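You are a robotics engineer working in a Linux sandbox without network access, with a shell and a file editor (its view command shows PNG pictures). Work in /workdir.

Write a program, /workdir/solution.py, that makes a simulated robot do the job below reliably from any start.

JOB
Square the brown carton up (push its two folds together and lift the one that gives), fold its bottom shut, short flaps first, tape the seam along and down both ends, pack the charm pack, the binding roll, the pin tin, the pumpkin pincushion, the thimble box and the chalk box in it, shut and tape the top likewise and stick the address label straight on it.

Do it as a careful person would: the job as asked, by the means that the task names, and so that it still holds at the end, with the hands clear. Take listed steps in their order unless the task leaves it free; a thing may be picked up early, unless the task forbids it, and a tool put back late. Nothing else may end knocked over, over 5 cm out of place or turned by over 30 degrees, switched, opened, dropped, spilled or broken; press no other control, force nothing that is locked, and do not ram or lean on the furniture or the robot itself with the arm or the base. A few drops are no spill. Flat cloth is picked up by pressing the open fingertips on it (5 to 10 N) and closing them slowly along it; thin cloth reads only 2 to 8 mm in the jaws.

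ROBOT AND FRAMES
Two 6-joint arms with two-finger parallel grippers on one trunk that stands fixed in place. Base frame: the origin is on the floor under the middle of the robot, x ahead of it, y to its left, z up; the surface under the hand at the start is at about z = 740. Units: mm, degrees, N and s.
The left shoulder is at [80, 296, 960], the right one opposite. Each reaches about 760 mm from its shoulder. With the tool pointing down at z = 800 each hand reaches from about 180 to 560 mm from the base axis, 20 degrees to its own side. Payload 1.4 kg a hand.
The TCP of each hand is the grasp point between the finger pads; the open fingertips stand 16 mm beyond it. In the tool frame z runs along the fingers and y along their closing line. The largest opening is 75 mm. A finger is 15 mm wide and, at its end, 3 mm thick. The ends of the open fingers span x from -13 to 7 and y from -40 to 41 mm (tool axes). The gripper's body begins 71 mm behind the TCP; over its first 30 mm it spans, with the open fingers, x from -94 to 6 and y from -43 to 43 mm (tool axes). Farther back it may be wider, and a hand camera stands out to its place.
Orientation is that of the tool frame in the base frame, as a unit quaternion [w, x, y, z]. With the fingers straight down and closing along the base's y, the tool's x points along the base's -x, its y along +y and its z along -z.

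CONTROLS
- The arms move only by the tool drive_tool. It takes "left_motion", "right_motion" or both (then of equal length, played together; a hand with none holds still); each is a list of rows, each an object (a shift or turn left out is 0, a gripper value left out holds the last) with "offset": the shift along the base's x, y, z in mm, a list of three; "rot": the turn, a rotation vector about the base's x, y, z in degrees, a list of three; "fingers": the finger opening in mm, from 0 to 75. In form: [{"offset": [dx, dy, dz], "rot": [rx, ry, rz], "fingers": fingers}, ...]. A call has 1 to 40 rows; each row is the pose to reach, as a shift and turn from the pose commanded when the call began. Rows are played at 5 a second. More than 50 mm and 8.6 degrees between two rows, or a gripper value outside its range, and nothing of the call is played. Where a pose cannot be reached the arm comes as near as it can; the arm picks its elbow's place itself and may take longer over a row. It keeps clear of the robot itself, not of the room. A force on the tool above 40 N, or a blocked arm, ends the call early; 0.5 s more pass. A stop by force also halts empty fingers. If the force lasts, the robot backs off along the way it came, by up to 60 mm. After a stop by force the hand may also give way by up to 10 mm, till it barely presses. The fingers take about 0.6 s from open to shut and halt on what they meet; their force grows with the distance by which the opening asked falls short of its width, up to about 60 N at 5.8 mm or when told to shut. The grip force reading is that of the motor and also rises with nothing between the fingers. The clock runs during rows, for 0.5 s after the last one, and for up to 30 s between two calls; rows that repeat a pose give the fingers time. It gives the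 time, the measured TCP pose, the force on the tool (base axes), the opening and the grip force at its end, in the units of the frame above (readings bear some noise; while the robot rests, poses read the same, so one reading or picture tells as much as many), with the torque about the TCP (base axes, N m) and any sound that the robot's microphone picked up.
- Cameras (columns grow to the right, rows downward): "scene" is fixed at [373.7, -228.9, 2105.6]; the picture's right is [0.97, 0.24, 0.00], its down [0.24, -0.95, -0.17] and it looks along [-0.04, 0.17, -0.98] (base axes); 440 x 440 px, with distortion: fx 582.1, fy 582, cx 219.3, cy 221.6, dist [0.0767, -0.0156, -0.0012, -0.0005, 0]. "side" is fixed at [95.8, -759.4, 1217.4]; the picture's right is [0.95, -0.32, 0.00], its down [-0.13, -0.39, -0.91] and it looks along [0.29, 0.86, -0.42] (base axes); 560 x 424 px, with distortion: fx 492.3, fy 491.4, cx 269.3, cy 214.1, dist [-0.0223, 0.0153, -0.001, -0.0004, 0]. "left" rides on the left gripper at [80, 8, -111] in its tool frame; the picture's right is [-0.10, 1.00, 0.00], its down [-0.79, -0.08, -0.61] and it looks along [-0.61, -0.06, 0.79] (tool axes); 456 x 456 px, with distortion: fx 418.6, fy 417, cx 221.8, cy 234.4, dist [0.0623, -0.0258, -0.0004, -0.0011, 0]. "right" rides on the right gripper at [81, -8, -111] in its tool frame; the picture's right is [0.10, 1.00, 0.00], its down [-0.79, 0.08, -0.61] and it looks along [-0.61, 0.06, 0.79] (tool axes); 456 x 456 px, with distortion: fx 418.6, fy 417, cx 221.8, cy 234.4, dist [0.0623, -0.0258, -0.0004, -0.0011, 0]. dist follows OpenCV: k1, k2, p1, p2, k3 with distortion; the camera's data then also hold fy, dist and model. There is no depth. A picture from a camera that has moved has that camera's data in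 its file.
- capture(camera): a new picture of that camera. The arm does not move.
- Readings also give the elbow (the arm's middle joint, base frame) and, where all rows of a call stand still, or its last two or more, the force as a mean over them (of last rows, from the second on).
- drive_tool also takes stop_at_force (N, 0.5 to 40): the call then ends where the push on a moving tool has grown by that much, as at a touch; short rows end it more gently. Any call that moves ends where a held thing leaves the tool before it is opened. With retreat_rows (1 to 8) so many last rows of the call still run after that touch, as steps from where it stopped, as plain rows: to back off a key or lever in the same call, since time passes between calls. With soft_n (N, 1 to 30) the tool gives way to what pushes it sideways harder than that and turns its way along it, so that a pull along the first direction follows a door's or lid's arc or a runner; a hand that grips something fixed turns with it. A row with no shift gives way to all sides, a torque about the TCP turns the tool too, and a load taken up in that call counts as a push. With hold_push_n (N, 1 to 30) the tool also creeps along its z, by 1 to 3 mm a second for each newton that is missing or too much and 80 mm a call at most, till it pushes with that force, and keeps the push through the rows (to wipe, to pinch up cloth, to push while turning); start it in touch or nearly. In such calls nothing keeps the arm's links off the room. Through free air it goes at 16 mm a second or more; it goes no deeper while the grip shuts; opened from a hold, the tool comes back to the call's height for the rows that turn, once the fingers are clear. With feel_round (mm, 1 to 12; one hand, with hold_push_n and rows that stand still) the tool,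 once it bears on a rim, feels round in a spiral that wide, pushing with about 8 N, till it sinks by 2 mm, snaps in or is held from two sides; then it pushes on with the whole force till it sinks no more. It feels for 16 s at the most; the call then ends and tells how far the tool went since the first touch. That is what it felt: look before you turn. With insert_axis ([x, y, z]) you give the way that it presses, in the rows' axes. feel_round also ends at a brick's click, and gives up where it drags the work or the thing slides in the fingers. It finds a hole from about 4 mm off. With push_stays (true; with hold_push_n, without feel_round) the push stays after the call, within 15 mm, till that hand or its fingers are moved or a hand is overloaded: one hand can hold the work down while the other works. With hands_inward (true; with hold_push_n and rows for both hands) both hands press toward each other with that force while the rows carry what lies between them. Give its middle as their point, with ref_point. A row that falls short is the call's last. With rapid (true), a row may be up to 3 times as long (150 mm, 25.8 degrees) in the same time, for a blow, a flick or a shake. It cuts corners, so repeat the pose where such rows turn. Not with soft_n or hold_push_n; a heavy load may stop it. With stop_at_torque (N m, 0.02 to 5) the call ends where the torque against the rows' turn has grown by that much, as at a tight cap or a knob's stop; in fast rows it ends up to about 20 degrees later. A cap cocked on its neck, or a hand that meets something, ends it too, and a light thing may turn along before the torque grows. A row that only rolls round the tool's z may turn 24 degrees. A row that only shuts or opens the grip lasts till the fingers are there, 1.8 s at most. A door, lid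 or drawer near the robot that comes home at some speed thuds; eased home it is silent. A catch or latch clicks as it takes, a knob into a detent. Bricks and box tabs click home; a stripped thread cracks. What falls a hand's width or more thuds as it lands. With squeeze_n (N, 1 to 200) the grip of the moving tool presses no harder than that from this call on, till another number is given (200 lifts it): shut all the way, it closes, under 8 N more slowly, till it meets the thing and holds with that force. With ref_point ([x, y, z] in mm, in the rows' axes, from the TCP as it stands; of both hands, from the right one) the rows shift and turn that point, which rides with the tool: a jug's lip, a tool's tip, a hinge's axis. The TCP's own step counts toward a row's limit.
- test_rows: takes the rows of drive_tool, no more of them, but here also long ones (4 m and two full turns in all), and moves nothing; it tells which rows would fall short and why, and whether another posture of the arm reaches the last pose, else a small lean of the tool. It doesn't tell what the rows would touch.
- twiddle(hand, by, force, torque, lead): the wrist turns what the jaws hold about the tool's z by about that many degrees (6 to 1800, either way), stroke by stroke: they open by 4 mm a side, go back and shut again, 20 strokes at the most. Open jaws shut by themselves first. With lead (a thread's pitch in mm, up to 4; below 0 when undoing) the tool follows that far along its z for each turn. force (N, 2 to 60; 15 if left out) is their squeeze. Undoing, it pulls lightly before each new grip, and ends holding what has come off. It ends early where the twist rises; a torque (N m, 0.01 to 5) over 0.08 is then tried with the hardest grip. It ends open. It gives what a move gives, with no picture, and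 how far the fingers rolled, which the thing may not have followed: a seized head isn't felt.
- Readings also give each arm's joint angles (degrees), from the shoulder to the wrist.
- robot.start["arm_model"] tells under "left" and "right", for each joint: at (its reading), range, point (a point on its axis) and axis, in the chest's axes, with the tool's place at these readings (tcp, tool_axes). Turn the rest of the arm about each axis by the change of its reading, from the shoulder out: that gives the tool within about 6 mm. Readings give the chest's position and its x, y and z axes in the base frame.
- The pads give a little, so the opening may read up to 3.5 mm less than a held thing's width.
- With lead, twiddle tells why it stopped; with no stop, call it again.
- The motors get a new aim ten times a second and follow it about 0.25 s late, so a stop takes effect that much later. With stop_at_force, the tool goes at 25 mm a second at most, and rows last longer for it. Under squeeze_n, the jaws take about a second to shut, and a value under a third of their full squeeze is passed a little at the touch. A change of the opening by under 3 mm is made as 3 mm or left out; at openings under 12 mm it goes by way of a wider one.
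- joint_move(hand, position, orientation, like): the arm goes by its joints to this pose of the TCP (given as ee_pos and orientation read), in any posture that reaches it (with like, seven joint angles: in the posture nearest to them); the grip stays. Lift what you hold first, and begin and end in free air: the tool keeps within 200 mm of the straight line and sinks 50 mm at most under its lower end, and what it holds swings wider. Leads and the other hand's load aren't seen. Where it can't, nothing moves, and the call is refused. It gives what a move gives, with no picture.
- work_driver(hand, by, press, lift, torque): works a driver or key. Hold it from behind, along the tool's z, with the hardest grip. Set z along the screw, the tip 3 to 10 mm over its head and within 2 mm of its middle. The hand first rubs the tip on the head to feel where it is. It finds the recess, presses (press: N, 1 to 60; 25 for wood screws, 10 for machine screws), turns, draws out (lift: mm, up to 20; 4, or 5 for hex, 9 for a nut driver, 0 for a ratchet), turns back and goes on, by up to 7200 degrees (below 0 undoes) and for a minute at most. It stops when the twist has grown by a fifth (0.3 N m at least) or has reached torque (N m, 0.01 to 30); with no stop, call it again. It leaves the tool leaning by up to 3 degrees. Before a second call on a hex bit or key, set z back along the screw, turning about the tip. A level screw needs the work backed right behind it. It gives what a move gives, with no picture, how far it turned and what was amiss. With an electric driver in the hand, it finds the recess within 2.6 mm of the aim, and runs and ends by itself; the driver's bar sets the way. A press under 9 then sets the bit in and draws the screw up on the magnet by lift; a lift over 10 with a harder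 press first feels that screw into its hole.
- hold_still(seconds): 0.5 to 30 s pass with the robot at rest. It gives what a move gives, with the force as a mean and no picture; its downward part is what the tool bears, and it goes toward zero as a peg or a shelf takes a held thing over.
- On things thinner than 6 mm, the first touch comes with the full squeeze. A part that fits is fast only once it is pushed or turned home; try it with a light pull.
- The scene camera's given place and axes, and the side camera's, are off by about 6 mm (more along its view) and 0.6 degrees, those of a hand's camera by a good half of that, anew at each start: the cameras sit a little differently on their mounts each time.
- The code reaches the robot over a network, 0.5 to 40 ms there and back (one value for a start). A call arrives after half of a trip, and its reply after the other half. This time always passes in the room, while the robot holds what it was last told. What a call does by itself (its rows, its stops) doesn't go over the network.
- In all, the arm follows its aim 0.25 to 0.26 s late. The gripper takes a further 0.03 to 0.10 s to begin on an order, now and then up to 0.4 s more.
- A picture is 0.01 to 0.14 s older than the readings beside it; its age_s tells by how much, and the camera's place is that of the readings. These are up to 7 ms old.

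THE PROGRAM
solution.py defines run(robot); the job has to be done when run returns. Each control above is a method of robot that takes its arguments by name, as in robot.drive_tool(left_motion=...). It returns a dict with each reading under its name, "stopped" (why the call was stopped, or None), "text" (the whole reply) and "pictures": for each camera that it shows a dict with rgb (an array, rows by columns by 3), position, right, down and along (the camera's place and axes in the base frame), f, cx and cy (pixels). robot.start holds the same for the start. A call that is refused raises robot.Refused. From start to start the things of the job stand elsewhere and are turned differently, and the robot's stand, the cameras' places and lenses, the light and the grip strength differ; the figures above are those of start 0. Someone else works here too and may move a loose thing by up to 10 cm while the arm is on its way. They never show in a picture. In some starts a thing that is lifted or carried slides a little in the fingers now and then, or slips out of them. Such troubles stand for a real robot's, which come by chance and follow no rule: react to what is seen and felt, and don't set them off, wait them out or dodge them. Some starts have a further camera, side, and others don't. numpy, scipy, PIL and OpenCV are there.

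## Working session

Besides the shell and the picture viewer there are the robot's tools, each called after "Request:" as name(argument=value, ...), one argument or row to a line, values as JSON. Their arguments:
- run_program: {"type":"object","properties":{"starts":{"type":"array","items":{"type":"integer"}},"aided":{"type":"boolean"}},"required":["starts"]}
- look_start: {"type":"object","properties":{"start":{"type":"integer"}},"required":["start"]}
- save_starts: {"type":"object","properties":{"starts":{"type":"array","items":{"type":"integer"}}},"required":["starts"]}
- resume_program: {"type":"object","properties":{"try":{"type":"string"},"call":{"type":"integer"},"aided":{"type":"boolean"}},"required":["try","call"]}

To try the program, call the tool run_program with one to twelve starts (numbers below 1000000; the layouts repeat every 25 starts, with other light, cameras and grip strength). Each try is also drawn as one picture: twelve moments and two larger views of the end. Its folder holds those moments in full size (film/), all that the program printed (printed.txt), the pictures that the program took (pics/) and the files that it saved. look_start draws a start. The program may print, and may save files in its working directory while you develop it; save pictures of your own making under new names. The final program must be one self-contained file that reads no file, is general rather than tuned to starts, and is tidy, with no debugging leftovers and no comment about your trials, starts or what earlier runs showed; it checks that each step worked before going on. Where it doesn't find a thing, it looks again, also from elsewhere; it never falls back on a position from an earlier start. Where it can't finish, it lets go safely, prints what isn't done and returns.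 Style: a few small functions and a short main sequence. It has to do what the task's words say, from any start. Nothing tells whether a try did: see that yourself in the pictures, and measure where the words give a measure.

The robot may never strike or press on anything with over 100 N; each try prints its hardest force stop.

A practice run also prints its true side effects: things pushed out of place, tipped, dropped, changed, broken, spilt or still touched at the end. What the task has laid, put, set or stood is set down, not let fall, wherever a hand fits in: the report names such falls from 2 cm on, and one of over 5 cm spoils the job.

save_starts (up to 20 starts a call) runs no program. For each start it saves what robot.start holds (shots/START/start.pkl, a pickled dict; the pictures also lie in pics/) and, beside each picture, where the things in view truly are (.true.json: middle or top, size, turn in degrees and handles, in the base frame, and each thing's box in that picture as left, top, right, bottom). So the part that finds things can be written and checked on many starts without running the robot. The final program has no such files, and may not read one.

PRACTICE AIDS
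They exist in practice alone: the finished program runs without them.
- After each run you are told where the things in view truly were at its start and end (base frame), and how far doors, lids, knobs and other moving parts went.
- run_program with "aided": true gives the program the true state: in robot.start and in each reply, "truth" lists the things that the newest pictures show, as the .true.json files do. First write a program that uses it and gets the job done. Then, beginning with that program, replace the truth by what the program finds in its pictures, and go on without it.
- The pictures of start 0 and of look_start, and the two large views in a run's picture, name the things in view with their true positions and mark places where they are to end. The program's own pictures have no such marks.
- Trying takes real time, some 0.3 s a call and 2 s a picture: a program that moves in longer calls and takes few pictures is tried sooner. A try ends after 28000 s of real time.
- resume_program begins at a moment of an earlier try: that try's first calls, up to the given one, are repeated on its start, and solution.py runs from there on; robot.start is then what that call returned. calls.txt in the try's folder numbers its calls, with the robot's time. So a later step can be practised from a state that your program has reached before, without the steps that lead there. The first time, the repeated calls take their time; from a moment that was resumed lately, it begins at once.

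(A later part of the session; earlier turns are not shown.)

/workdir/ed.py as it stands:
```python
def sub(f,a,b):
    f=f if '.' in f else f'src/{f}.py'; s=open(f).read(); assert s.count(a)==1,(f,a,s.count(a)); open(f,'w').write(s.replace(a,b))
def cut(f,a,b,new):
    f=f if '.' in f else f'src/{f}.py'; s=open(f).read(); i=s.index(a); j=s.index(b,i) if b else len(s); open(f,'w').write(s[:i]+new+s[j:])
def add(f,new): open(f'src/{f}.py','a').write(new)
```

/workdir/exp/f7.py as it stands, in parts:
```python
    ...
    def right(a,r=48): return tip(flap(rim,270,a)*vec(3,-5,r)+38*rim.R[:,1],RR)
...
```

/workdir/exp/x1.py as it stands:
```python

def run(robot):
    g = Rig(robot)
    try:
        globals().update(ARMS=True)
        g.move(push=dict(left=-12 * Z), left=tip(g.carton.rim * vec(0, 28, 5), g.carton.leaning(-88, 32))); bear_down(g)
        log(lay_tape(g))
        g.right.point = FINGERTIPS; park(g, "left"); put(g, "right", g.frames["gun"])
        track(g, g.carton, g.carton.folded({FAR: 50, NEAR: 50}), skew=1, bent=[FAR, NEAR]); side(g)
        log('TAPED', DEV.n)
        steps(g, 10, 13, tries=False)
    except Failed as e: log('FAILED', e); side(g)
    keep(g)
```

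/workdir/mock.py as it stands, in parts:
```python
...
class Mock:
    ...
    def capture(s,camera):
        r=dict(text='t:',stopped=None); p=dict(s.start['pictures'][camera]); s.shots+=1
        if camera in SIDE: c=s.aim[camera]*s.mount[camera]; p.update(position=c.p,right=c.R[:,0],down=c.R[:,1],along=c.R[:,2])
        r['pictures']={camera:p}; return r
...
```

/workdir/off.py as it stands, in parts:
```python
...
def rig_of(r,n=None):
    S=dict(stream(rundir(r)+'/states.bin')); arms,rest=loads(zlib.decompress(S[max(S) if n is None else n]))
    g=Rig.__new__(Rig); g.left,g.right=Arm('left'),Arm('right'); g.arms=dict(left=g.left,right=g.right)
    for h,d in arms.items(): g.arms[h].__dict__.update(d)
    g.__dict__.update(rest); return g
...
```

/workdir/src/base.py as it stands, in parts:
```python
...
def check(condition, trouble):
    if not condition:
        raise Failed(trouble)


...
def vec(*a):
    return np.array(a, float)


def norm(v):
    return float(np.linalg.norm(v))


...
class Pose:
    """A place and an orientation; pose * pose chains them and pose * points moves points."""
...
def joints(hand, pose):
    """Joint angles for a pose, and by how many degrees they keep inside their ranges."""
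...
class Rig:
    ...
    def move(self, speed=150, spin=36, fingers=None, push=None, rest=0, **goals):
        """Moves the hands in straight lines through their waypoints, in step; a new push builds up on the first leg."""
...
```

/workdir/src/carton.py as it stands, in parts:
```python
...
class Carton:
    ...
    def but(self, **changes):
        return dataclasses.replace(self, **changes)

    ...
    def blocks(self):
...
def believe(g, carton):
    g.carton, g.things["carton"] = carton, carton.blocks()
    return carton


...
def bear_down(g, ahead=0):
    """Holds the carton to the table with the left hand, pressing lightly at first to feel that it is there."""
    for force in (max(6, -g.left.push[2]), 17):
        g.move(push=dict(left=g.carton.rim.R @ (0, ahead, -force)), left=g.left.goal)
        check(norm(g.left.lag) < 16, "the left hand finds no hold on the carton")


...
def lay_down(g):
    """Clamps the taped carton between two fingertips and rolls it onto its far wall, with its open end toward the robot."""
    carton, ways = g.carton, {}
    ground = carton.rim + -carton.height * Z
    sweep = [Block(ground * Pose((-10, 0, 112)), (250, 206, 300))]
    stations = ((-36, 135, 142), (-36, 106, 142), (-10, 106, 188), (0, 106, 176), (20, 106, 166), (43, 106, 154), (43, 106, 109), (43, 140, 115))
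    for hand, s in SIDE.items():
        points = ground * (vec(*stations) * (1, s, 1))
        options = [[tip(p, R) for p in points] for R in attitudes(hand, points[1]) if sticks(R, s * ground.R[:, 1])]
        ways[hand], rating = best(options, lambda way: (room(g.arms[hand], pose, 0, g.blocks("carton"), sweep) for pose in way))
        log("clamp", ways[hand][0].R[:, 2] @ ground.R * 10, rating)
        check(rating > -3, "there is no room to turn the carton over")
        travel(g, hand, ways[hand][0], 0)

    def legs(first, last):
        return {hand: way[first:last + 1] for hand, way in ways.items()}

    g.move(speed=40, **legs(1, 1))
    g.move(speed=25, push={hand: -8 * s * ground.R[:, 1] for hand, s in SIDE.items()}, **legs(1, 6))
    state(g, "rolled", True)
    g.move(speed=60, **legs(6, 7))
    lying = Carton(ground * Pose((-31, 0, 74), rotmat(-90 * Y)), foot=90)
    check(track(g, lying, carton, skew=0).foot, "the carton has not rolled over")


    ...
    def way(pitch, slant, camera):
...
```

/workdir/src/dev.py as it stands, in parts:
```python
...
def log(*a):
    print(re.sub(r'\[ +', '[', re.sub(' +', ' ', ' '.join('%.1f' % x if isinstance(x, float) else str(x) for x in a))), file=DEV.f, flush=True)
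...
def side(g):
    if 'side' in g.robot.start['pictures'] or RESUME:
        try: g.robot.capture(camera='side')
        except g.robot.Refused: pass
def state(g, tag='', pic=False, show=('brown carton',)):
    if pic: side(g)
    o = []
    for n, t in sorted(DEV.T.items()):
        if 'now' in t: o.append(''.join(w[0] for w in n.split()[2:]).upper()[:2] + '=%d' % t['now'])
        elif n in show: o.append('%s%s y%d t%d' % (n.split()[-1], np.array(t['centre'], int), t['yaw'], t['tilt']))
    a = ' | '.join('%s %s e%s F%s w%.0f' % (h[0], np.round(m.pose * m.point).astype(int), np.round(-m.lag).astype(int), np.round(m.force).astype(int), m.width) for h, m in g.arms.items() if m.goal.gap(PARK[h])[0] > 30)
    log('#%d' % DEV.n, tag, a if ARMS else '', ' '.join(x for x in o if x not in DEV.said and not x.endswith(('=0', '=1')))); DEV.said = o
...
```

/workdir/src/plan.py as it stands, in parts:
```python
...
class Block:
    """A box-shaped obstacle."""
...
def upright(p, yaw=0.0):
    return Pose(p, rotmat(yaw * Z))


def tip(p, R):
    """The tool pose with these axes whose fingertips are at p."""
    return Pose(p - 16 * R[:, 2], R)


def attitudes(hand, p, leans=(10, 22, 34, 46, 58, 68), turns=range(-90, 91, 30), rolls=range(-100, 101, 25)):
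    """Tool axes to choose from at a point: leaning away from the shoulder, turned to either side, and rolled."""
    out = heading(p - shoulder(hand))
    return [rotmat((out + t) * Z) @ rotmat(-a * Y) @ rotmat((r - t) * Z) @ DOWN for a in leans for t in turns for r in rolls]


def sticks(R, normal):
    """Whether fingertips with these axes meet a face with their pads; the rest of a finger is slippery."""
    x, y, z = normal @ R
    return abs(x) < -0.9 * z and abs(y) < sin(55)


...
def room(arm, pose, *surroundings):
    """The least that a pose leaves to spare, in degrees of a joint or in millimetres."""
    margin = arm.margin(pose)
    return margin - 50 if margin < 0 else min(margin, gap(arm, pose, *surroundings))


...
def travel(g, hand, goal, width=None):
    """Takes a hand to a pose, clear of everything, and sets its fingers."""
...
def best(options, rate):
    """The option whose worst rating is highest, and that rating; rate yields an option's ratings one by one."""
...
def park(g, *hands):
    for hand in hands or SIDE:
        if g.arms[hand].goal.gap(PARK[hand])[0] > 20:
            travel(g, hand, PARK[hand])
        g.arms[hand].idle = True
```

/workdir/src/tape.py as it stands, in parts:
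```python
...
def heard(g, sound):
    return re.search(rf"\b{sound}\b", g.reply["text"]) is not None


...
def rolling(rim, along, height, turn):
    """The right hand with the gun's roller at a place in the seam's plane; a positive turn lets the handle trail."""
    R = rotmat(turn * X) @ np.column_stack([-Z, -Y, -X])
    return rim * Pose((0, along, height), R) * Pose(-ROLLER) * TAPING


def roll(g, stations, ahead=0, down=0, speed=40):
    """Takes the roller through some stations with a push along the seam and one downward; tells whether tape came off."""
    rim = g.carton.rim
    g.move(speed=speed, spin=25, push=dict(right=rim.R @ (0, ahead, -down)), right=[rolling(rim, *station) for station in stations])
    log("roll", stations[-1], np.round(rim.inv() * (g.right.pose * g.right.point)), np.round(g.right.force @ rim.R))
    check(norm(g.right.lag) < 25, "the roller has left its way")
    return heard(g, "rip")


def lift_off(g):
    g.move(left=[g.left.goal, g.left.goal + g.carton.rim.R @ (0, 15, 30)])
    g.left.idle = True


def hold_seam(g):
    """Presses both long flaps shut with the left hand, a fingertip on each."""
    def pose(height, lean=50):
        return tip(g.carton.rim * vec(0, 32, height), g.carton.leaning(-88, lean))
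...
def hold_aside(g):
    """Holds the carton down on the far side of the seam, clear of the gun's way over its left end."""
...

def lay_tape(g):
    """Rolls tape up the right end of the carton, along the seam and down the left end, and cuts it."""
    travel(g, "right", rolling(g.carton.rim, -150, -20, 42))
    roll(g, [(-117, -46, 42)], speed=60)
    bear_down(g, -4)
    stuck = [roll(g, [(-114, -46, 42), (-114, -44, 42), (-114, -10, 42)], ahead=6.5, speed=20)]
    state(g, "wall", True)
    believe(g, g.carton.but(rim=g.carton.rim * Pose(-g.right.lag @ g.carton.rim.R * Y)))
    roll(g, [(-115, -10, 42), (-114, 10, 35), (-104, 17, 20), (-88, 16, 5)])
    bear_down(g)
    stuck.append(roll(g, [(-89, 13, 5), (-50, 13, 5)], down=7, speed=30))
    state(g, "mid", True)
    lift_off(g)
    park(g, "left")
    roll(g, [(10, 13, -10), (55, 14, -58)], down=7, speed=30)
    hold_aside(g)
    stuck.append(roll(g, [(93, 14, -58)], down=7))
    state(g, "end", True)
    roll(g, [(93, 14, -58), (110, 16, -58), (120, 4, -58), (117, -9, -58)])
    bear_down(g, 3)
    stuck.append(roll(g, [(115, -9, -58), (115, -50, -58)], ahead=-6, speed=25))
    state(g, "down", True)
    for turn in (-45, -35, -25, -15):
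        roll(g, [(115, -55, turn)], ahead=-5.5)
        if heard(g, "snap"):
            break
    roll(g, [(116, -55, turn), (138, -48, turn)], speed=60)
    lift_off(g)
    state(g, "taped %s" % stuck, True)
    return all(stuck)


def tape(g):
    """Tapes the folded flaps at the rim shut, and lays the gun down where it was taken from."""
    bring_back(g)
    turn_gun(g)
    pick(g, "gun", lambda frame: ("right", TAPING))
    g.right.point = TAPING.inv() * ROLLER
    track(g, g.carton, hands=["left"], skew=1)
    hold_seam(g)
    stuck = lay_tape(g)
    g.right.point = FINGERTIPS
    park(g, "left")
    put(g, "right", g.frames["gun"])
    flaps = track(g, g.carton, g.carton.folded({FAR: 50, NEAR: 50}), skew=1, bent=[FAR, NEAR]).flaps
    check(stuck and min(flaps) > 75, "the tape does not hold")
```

View /workdir/runs/086_start3/film.png

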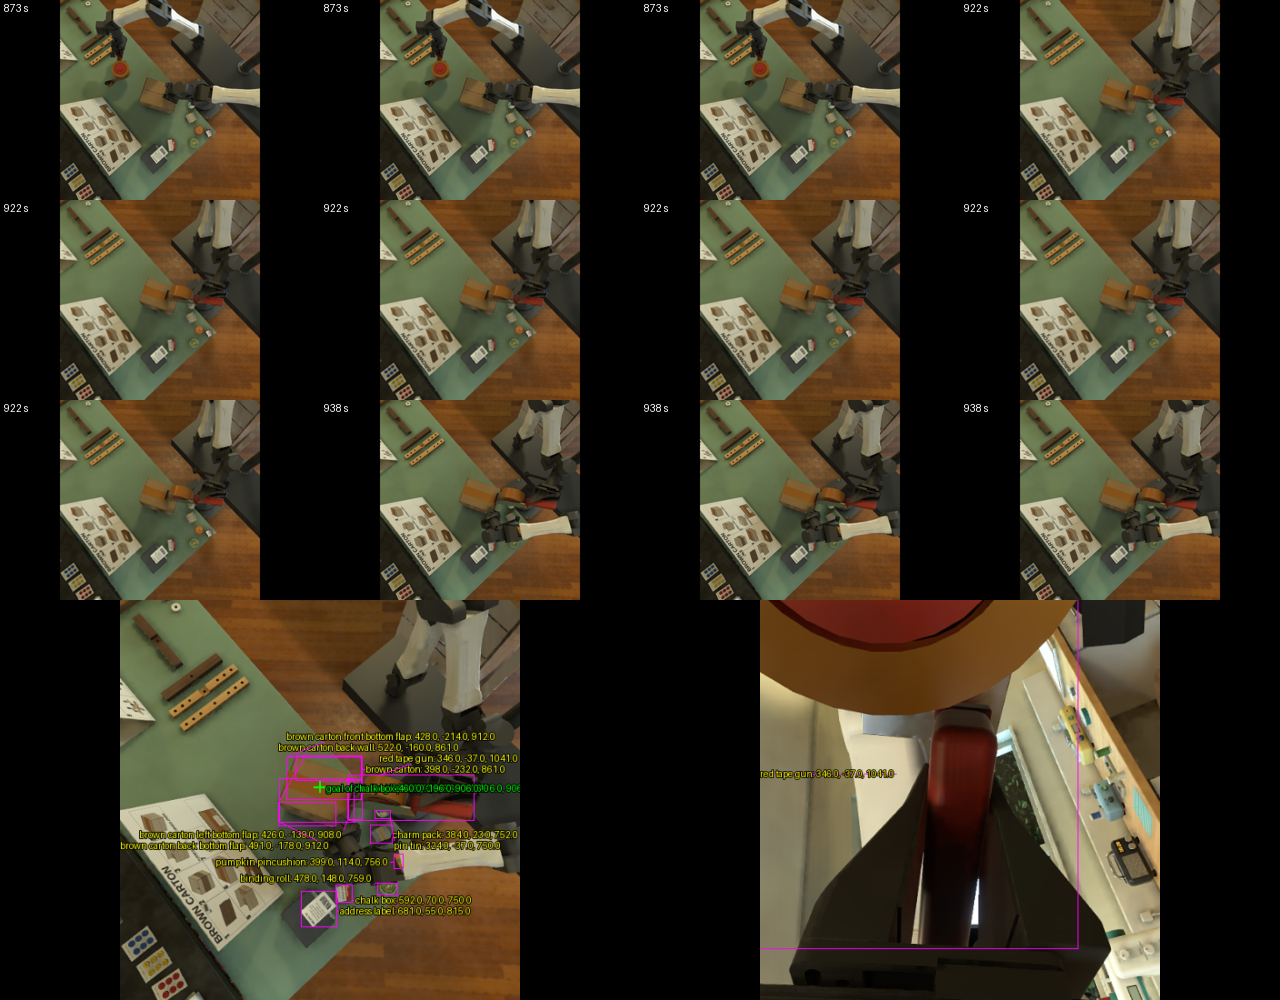

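```bash
cd /workdir; cat > /tmp/s3.py <<'E'
exec(open('/workdir/off.py').read())
g=rig_of('086_3',453); carton=g.carton; g.right.held=np.zeros((0,4)); hand='right'
for dyaw in (0,-10,-20,-30):
  ground = (carton.rim + -carton.height * Z)*upright((0,0,0),dyaw)
  sweep = [Block(ground * Pose((-10, 0, 112)), (250, 206, 300))]
  stations = ((-36, 135, 142), (-36, 106, 142), (-10, 106, 188),(43, 106, 154), (43, 106, 109), (43, 140, 115))
  points = ground * (vec(*stations) * (1, -1, 1))
  options = [[tip(p, R) for p in points] for R in attitudes(hand, points[1],range(40,101,8),range(0,91,8),range(-110,120,15)) if sticks(R,-ground.R[:,1])]
  w, rating = best(options, lambda way: (room(g.arms[hand], pose, 0, g.blocks("carton"), sweep) for pose in way))
  print(dyaw,round(rating),np.round(w[0].R.T@ground.R,2).tolist(),np.round(joints(hand,w[1])[0]),np.round(joints(hand,w[4])[0]))
E
python3 /tmp/s3.py
```

```text
0 14 [[0.27, 0.16, 0.95], [0.6, -0.8, -0.03], [0.75, 0.58, -0.31]] [-27.  53.  88.  62.  20.  67.] [-19.  59.  83.  36.  18.  94.]
-10 20 [[0.32, 0.3, 0.9], [0.72, -0.69, -0.03], [0.61, 0.66, -0.44]] [-29.  45.  96.  56.  27.  72.] [-21.  55.  85.  42.  26.  90.]
-20 23 [[0.33, 0.45, 0.83], [0.83, -0.56, -0.03], [0.45, 0.7, -0.56]] [-29.  37. 103.  53.  35.  76.] [-22.  50.  87.  45.  34.  88.]
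-30 26 [[0.19, 0.53, 0.82], [0.89, -0.45, 0.09], [0.42, 0.72, -0.56]] [-30.  29. 117.  38.  34.  79.] [-24.  43. 101.  31.  34.  90.]
```

```bash
cd /workdir; ./lg | head -8; python3 - <<'E'
from ed import *
cut('tape','def roll(','def lift_off','''def roll(g, stations, ahead=0, down=0, speed=40):
    """Takes the roller through some stations with a push along the seam or downward; tells whether tape came off."""
    arm, rim = g.right, g.carton.rim
    push, poses = vec(0, ahead, -down), [rolling(rim, *station) for station in stations]
    target, ripped = poses[-1] * arm.point, False
    for _ in range(4):
        g.move(speed=speed, spin=25, push=dict(right=rim.R @ push), right=poses)
        ripped, miss = ripped or heard(g, "rip"), (target - arm.pose * arm.point) @ rim.R
        log("roll", stations[-1], np.round(-miss), np.round(arm.force @ rim.R))
        check(norm(miss) < 28, "the roller has left its way")
        if norm(miss[push == 0]) < 4.5:
            break
        poses = [arm.goal + rim.R @ (0.9 * miss * (push == 0))]
    return ripped


''')
cut('tape','def lay_tape(','def tape(','''def lay_tape(g):
    """Rolls tape up the right end of the carton, along the seam and down the left end, and cuts it."""
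    travel(g, "right", rolling(g.carton.rim, -150, -20, 42))
    roll(g, [(-120, -45, 42)], speed=60)
    bear_down(g, -4)
    stuck = [roll(g, [(-114, -46, 42), (-114, -44, 42), (-114, -11, 42)], ahead=6.5, speed=20)]
    state(g, "wall", True)
    believe(g, g.carton.but(rim=g.carton.rim * Pose(-g.right.lag @ g.carton.rim.R * Y)))
    roll(g, [(-117, -10, 42), (-116, 10, 35), (-104, 19, 20), (-91, 17, 5)])
    bear_down(g)
    stuck.append(roll(g, [(-86, 13, 5), (-58, 13, 5)], down=7, speed=30))
    state(g, "mid", True)
    lift_off(g)
    park(g, "left")
    roll(g, [(10, 13, -10), (50, 14, -58)], down=7, speed=30)
    hold_aside(g)
    stuck.append(roll(g, [(92, 14, -58)], down=7))
    state(g, "end", True)
    roll(g, [(98, 16, -58), (122, 17, -58)])
    side(g); g.robot.capture(camera='scene')
    roll(g, [(123, -10, -58)])
    side(g); g.robot.capture(camera='scene')
    bear_down(g, 3)
    stuck.append(roll(g, [(115, -11, -58), (115, -45, -58)], ahead=-6.5, speed=25))
    state(g, "down", True); g.robot.capture(camera='scene')
    for turn in (-45, -35, -25, -15):
        g.move(spin=25, push=dict(right=g.right.push), right=rolling(g.carton.rim, 115, -55, turn))
        state(g, "cut %d" % turn, True)
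        if heard(g, "snap"):
            break
    g.move(speed=60, right=[g.right.goal, rolling(g.carton.rim, 140, -48, turn)])
    lift_off(g)
    state(g, "taped %s" % stuck, True)
    return all(stuck)


''')
sub('carton','''        options = [[tip(p, R) for p in points] for R in attitudes(hand, points[1]) if sticks(R, s * ground.R[:, 1])]
        ways[hand], rating = best(options, lambda way: (room(g.arms[hand], pose, 0, g.blocks("carton"), sweep) for pose in way))
''','''        leaning = attitudes(hand, points[1], range(40, 91, 8), range(-88, 89, 8), range(-105, 106, 15))
        ways[hand], rating = best(([tip(p, R) for p in points] for R in leaning if sticks(R, s * ground.R[:, 1])), functools.partial(rate, hand))
''')
sub('carton','''(43, 106, 109), (43, 140, 115))
''','''(43, 106, 109), (43, 140, 115))

    def rate(hand, way):
        yield 30 * abs(way[0].R[:, 2] @ ground.R[:, 1]) - 8
        yield from (room(g.arms[hand], pose, 0, g.blocks("carton"), sweep) for pose in way)

''')
E
./mk exp/x1.py @081_3:427
```

```text
== runs/086_start3/
roll (-117, -46, 42) [-2 -119 -47] [2 -3 -4]
 #435 drive_tool None ['heard: rip, rip, rip']
roll (-114, -10, 42) [-1 -115 -17] [-0 -6 -5]
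#436 wall l [443 -184 920] e[6 -7 3] F[-1 2 16] w29 | r [514 -297 895] e[0 -1 -7] F[3 -5 -5] w22 carton[397 -240 861] y-57 t90 BB=90 BW=90 FB=90 LB=90 LW=89 RB=90
roll (-88, 16, 5) [1 -90 17] [1 -1 -3]
 #440 drive_tool None ['heard: rip, rip']
roll (-50, 13, 5) [1 -64 13] [1 -2 3]
runs/081_start3
```

Request:
resume_program(
  try="081_start3",
  call=427,
  aided=true,
)

```text
start 3: the program ran to its end; ended at 947 s after 35 calls; force stops 0; side effects: order carton back bottom is still touched; order gun is still touched; picture: runs/087_start3/film.png
truly, at the start (base frame, mm): brown carton middle [498.0, -175.0, 742.0], turned -90.0 degrees; charm pack middle [384.0, 23.0, 752.0], turned -13.0 degrees; brown carton inside top [453.0, -175.0, 813.0], turned -90.0 degrees; binding roll middle [478.0, 148.0, 759.0], turned -145.0 degrees; pin tin middle [574.0, -16.0, 750.0], turned -160.0 degrees; pumpkin pincushion middle [458.0, -25.0, 756.0], turned -83.0 degrees; thimble box middle [363.0, 166.0, 756.0], turned 77.0 degrees; chalk box middle [592.0, 70.0, 750.0], turned 57.0 degrees; address label middle [681.0, 55.0, 815.0], turned -90.0 degrees; brown carton front bottom flap middle [412.0, -175.0, 742.0], turned to 0.0 degrees (shut 90.0, open 0.0); brown carton left bottom flap middle [416.0, -145.0, 748.0], turned to 0.0 degrees (shut 90.0, open 0.0); brown carton back bottom flap middle [412.0, -315.0, 751.0], turned to 0.0 degrees (shut 90.0, open 0.0); brown carton right bottom flap middle [415.0, -345.0, 744.0], turned to -0.0 degrees (shut 90.0, open 0.0); brown carton left wall middle [498.0, -145.0, 748.0], turned to 2.0 degrees (shut 90.0, open 0.0); brown carton back wall middle [498.0, -315.0, 751.0], turned to 178.0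 degrees (shut 90.0, open 0.0); brown carton right wall middle [498.0, -345.0, 744.0], turned to 2.0 degrees (shut 90.0, open 0.0)
truly, at the end (base frame, mm): brown carton middle [400.0, -239.0, 862.0], turned -57.0 degrees; charm pack middle [384.0, 23.0, 752.0], turned -13.0 degrees; brown carton inside top [460.0, -200.0, 906.0], turned -57.0 degrees; binding roll middle [478.0, 148.0, 759.0], turned -145.0 degrees; pin tin middle [324.0, -37.0, 750.0], turned -159.0 degrees; pumpkin pincushion middle [399.0, 114.0, 756.0], turned -47.0 degrees; thimble box middle [363.0, 166.0, 756.0], turned 77.0 degrees; chalk box middle [592.0, 70.0, 750.0], turned 57.0 degrees; address label middle [681.0, 55.0, 815.0], turned -90.0 degrees; brown carton left bottom flap middle [424.0, -144.0, 908.0], turned to 90.0 degrees (shut 90.0, open 0.0); red tape gun middle [345.0, -22.0, 1034.0], turned -61.0 degrees; brown carton back bottom flap middle [490.0, -180.0, 912.0], turned to 90.3 degrees (shut 90.0, open 0.0); brown carton left wall middle [405.0, -114.0, 861.0], turned to 89.8 degrees (shut 90.0, open 0.0); brown carton back wall middle [520.0, -161.0, 861.0], turned to 90.2 degrees (shut 90.0, open 0.0); brown carton front bottom flap middle [430.0, -219.0, 912.0], turned to 90.3 degrees (shut 90.0, open 0.0); brown carton left top flap middle [405.0, -115.0, 779.0], turned to 1.2 degrees (shut 90.0, open 0.0)
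truly, parts that move: brown carton front bottom flap turns from 90 (shut) to 0 (open) degrees: 0 at the start, 0 to 90.4 on the way, 90.3 at the end; brown carton left bottom flap turns from 90 (shut) to 0 (open) degrees: 0 at the start, 0 to 90 on the way, 90 at the end; brown carton back bottom flap turns from 90 (shut) to 0 (open) degrees: 0 at the start, 0 to 90.3 on the way, 90.3 at the end; brown carton right bottom flap turns from 90 (shut) to 0 (open) degrees: -0 at the start, -0 to 90 on the way, 90 at the end; brown carton left wall turns from 90 (shut) to 0 (open) degrees: 2 at the start, 2 to 89.9 on the way, 89.8 at the end; brown carton back wall turns from 90 (shut) to 0 (open) degrees: 178 at the start, 90.1 to 178 on the way, 90.2 at the end; brown carton right wall turns from 90 (shut) to 0 (open) degrees: 2 at the start, 2 to 89.8 on the way, 89.8 at the end; brown carton left top flap turns from 90 (shut) to 0 (open) degrees: 1.2 at the start, 1.2 to 1.2 on the way, 1.2 at the end
```

```bash
cd /workdir; ./lg; ./crop '*side' 130 0 400 330 0.8 4 2
```

```text
== runs/087_start3/
roll (-120, -45, 42) [-3 -2 -1] [3 -7 -4]
 #435 drive_tool None ['heard: rip, rip, rip']
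roll (-114, -11, 42) [-2 -1 -7] [-1 -5 -7]
roll (-114, -11, 42) [-2 -0 -0] [-0 -7 -6]
#437 wall l [444 -185 921] e[7 -8 4] F[-2 3 16] w29 | r [513 -297 901] e[-3 -2 -7] F[4 -6 -6] w22 carton[397 -240 861] y-57 t90 BB=90 BW=90 FB=90 LB=90 LW=89 RB=90
roll (-91, 17, 5) [0 -1 -1] [0 0 -5]
 #441 drive_tool None ['heard: rip, rip']
roll (-58, 13, 5) [1 -14 1] [1 -2 3]
 #442 drive_tool None ['heard: rip']
roll (-58, 13, 5) [0 -2 1] [2 -2 4]
#443 mid l [443 -183 920] e[6 -6 3] F[1 0 16] w29 | r [485 -250 926] e[9 -12 1] F[3 -1 4] w22 
 #446 drive_tool None ['heard: rip, rip, rip, rip']
 #447 drive_tool None ['heard: rip, rip']
roll (50, 14, -58) [-7 -7 -2] [0 -2 2]
roll (50, 14, -58) [-4 -4 -2] [-2 -0 2]
roll (50, 14, -58) [-2 -2 -2] [-2 -1 2]
aside [-5.3 -6.4 -5.6] 8.0
 #455 drive_tool None ['heard: rip']
roll (92, 14, -58) [-6 -8 -2] [-0 -2 2]
 #456 drive_tool None ['heard: rip']
roll (92, 14, -58) [-4 -4 -2] [-0 0 2]
roll (92, 14, -58) [-2 -2 -2] [-2 -2 3]
#458 end l [461 -109 920] e[1 1 5] F[0 1 18] w0 | r [403 -125 924] e[-2 -17 -2] F[0 -3 3] w22 
 #459 drive_tool None ['the left forearm leant on something, up to 5 N']
roll (122, 17, -58) [-14 -19 1] [-1 -4 -5]
 #460 drive_tool None ['the left forearm leant on something, up to 9 N']
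roll (122, 17, -58) [-11 -10 -6] [-1 -3 -7]
 #461 drive_tool None ['right hand out of reach, approached as far as the arm can: row 2 (row 2: the arm would meet the other arm; short by 7.0 mm and 0.0 degrees)', 'the left forearm leant on something, up to 5 N']
FAILED an arm was stopped
```

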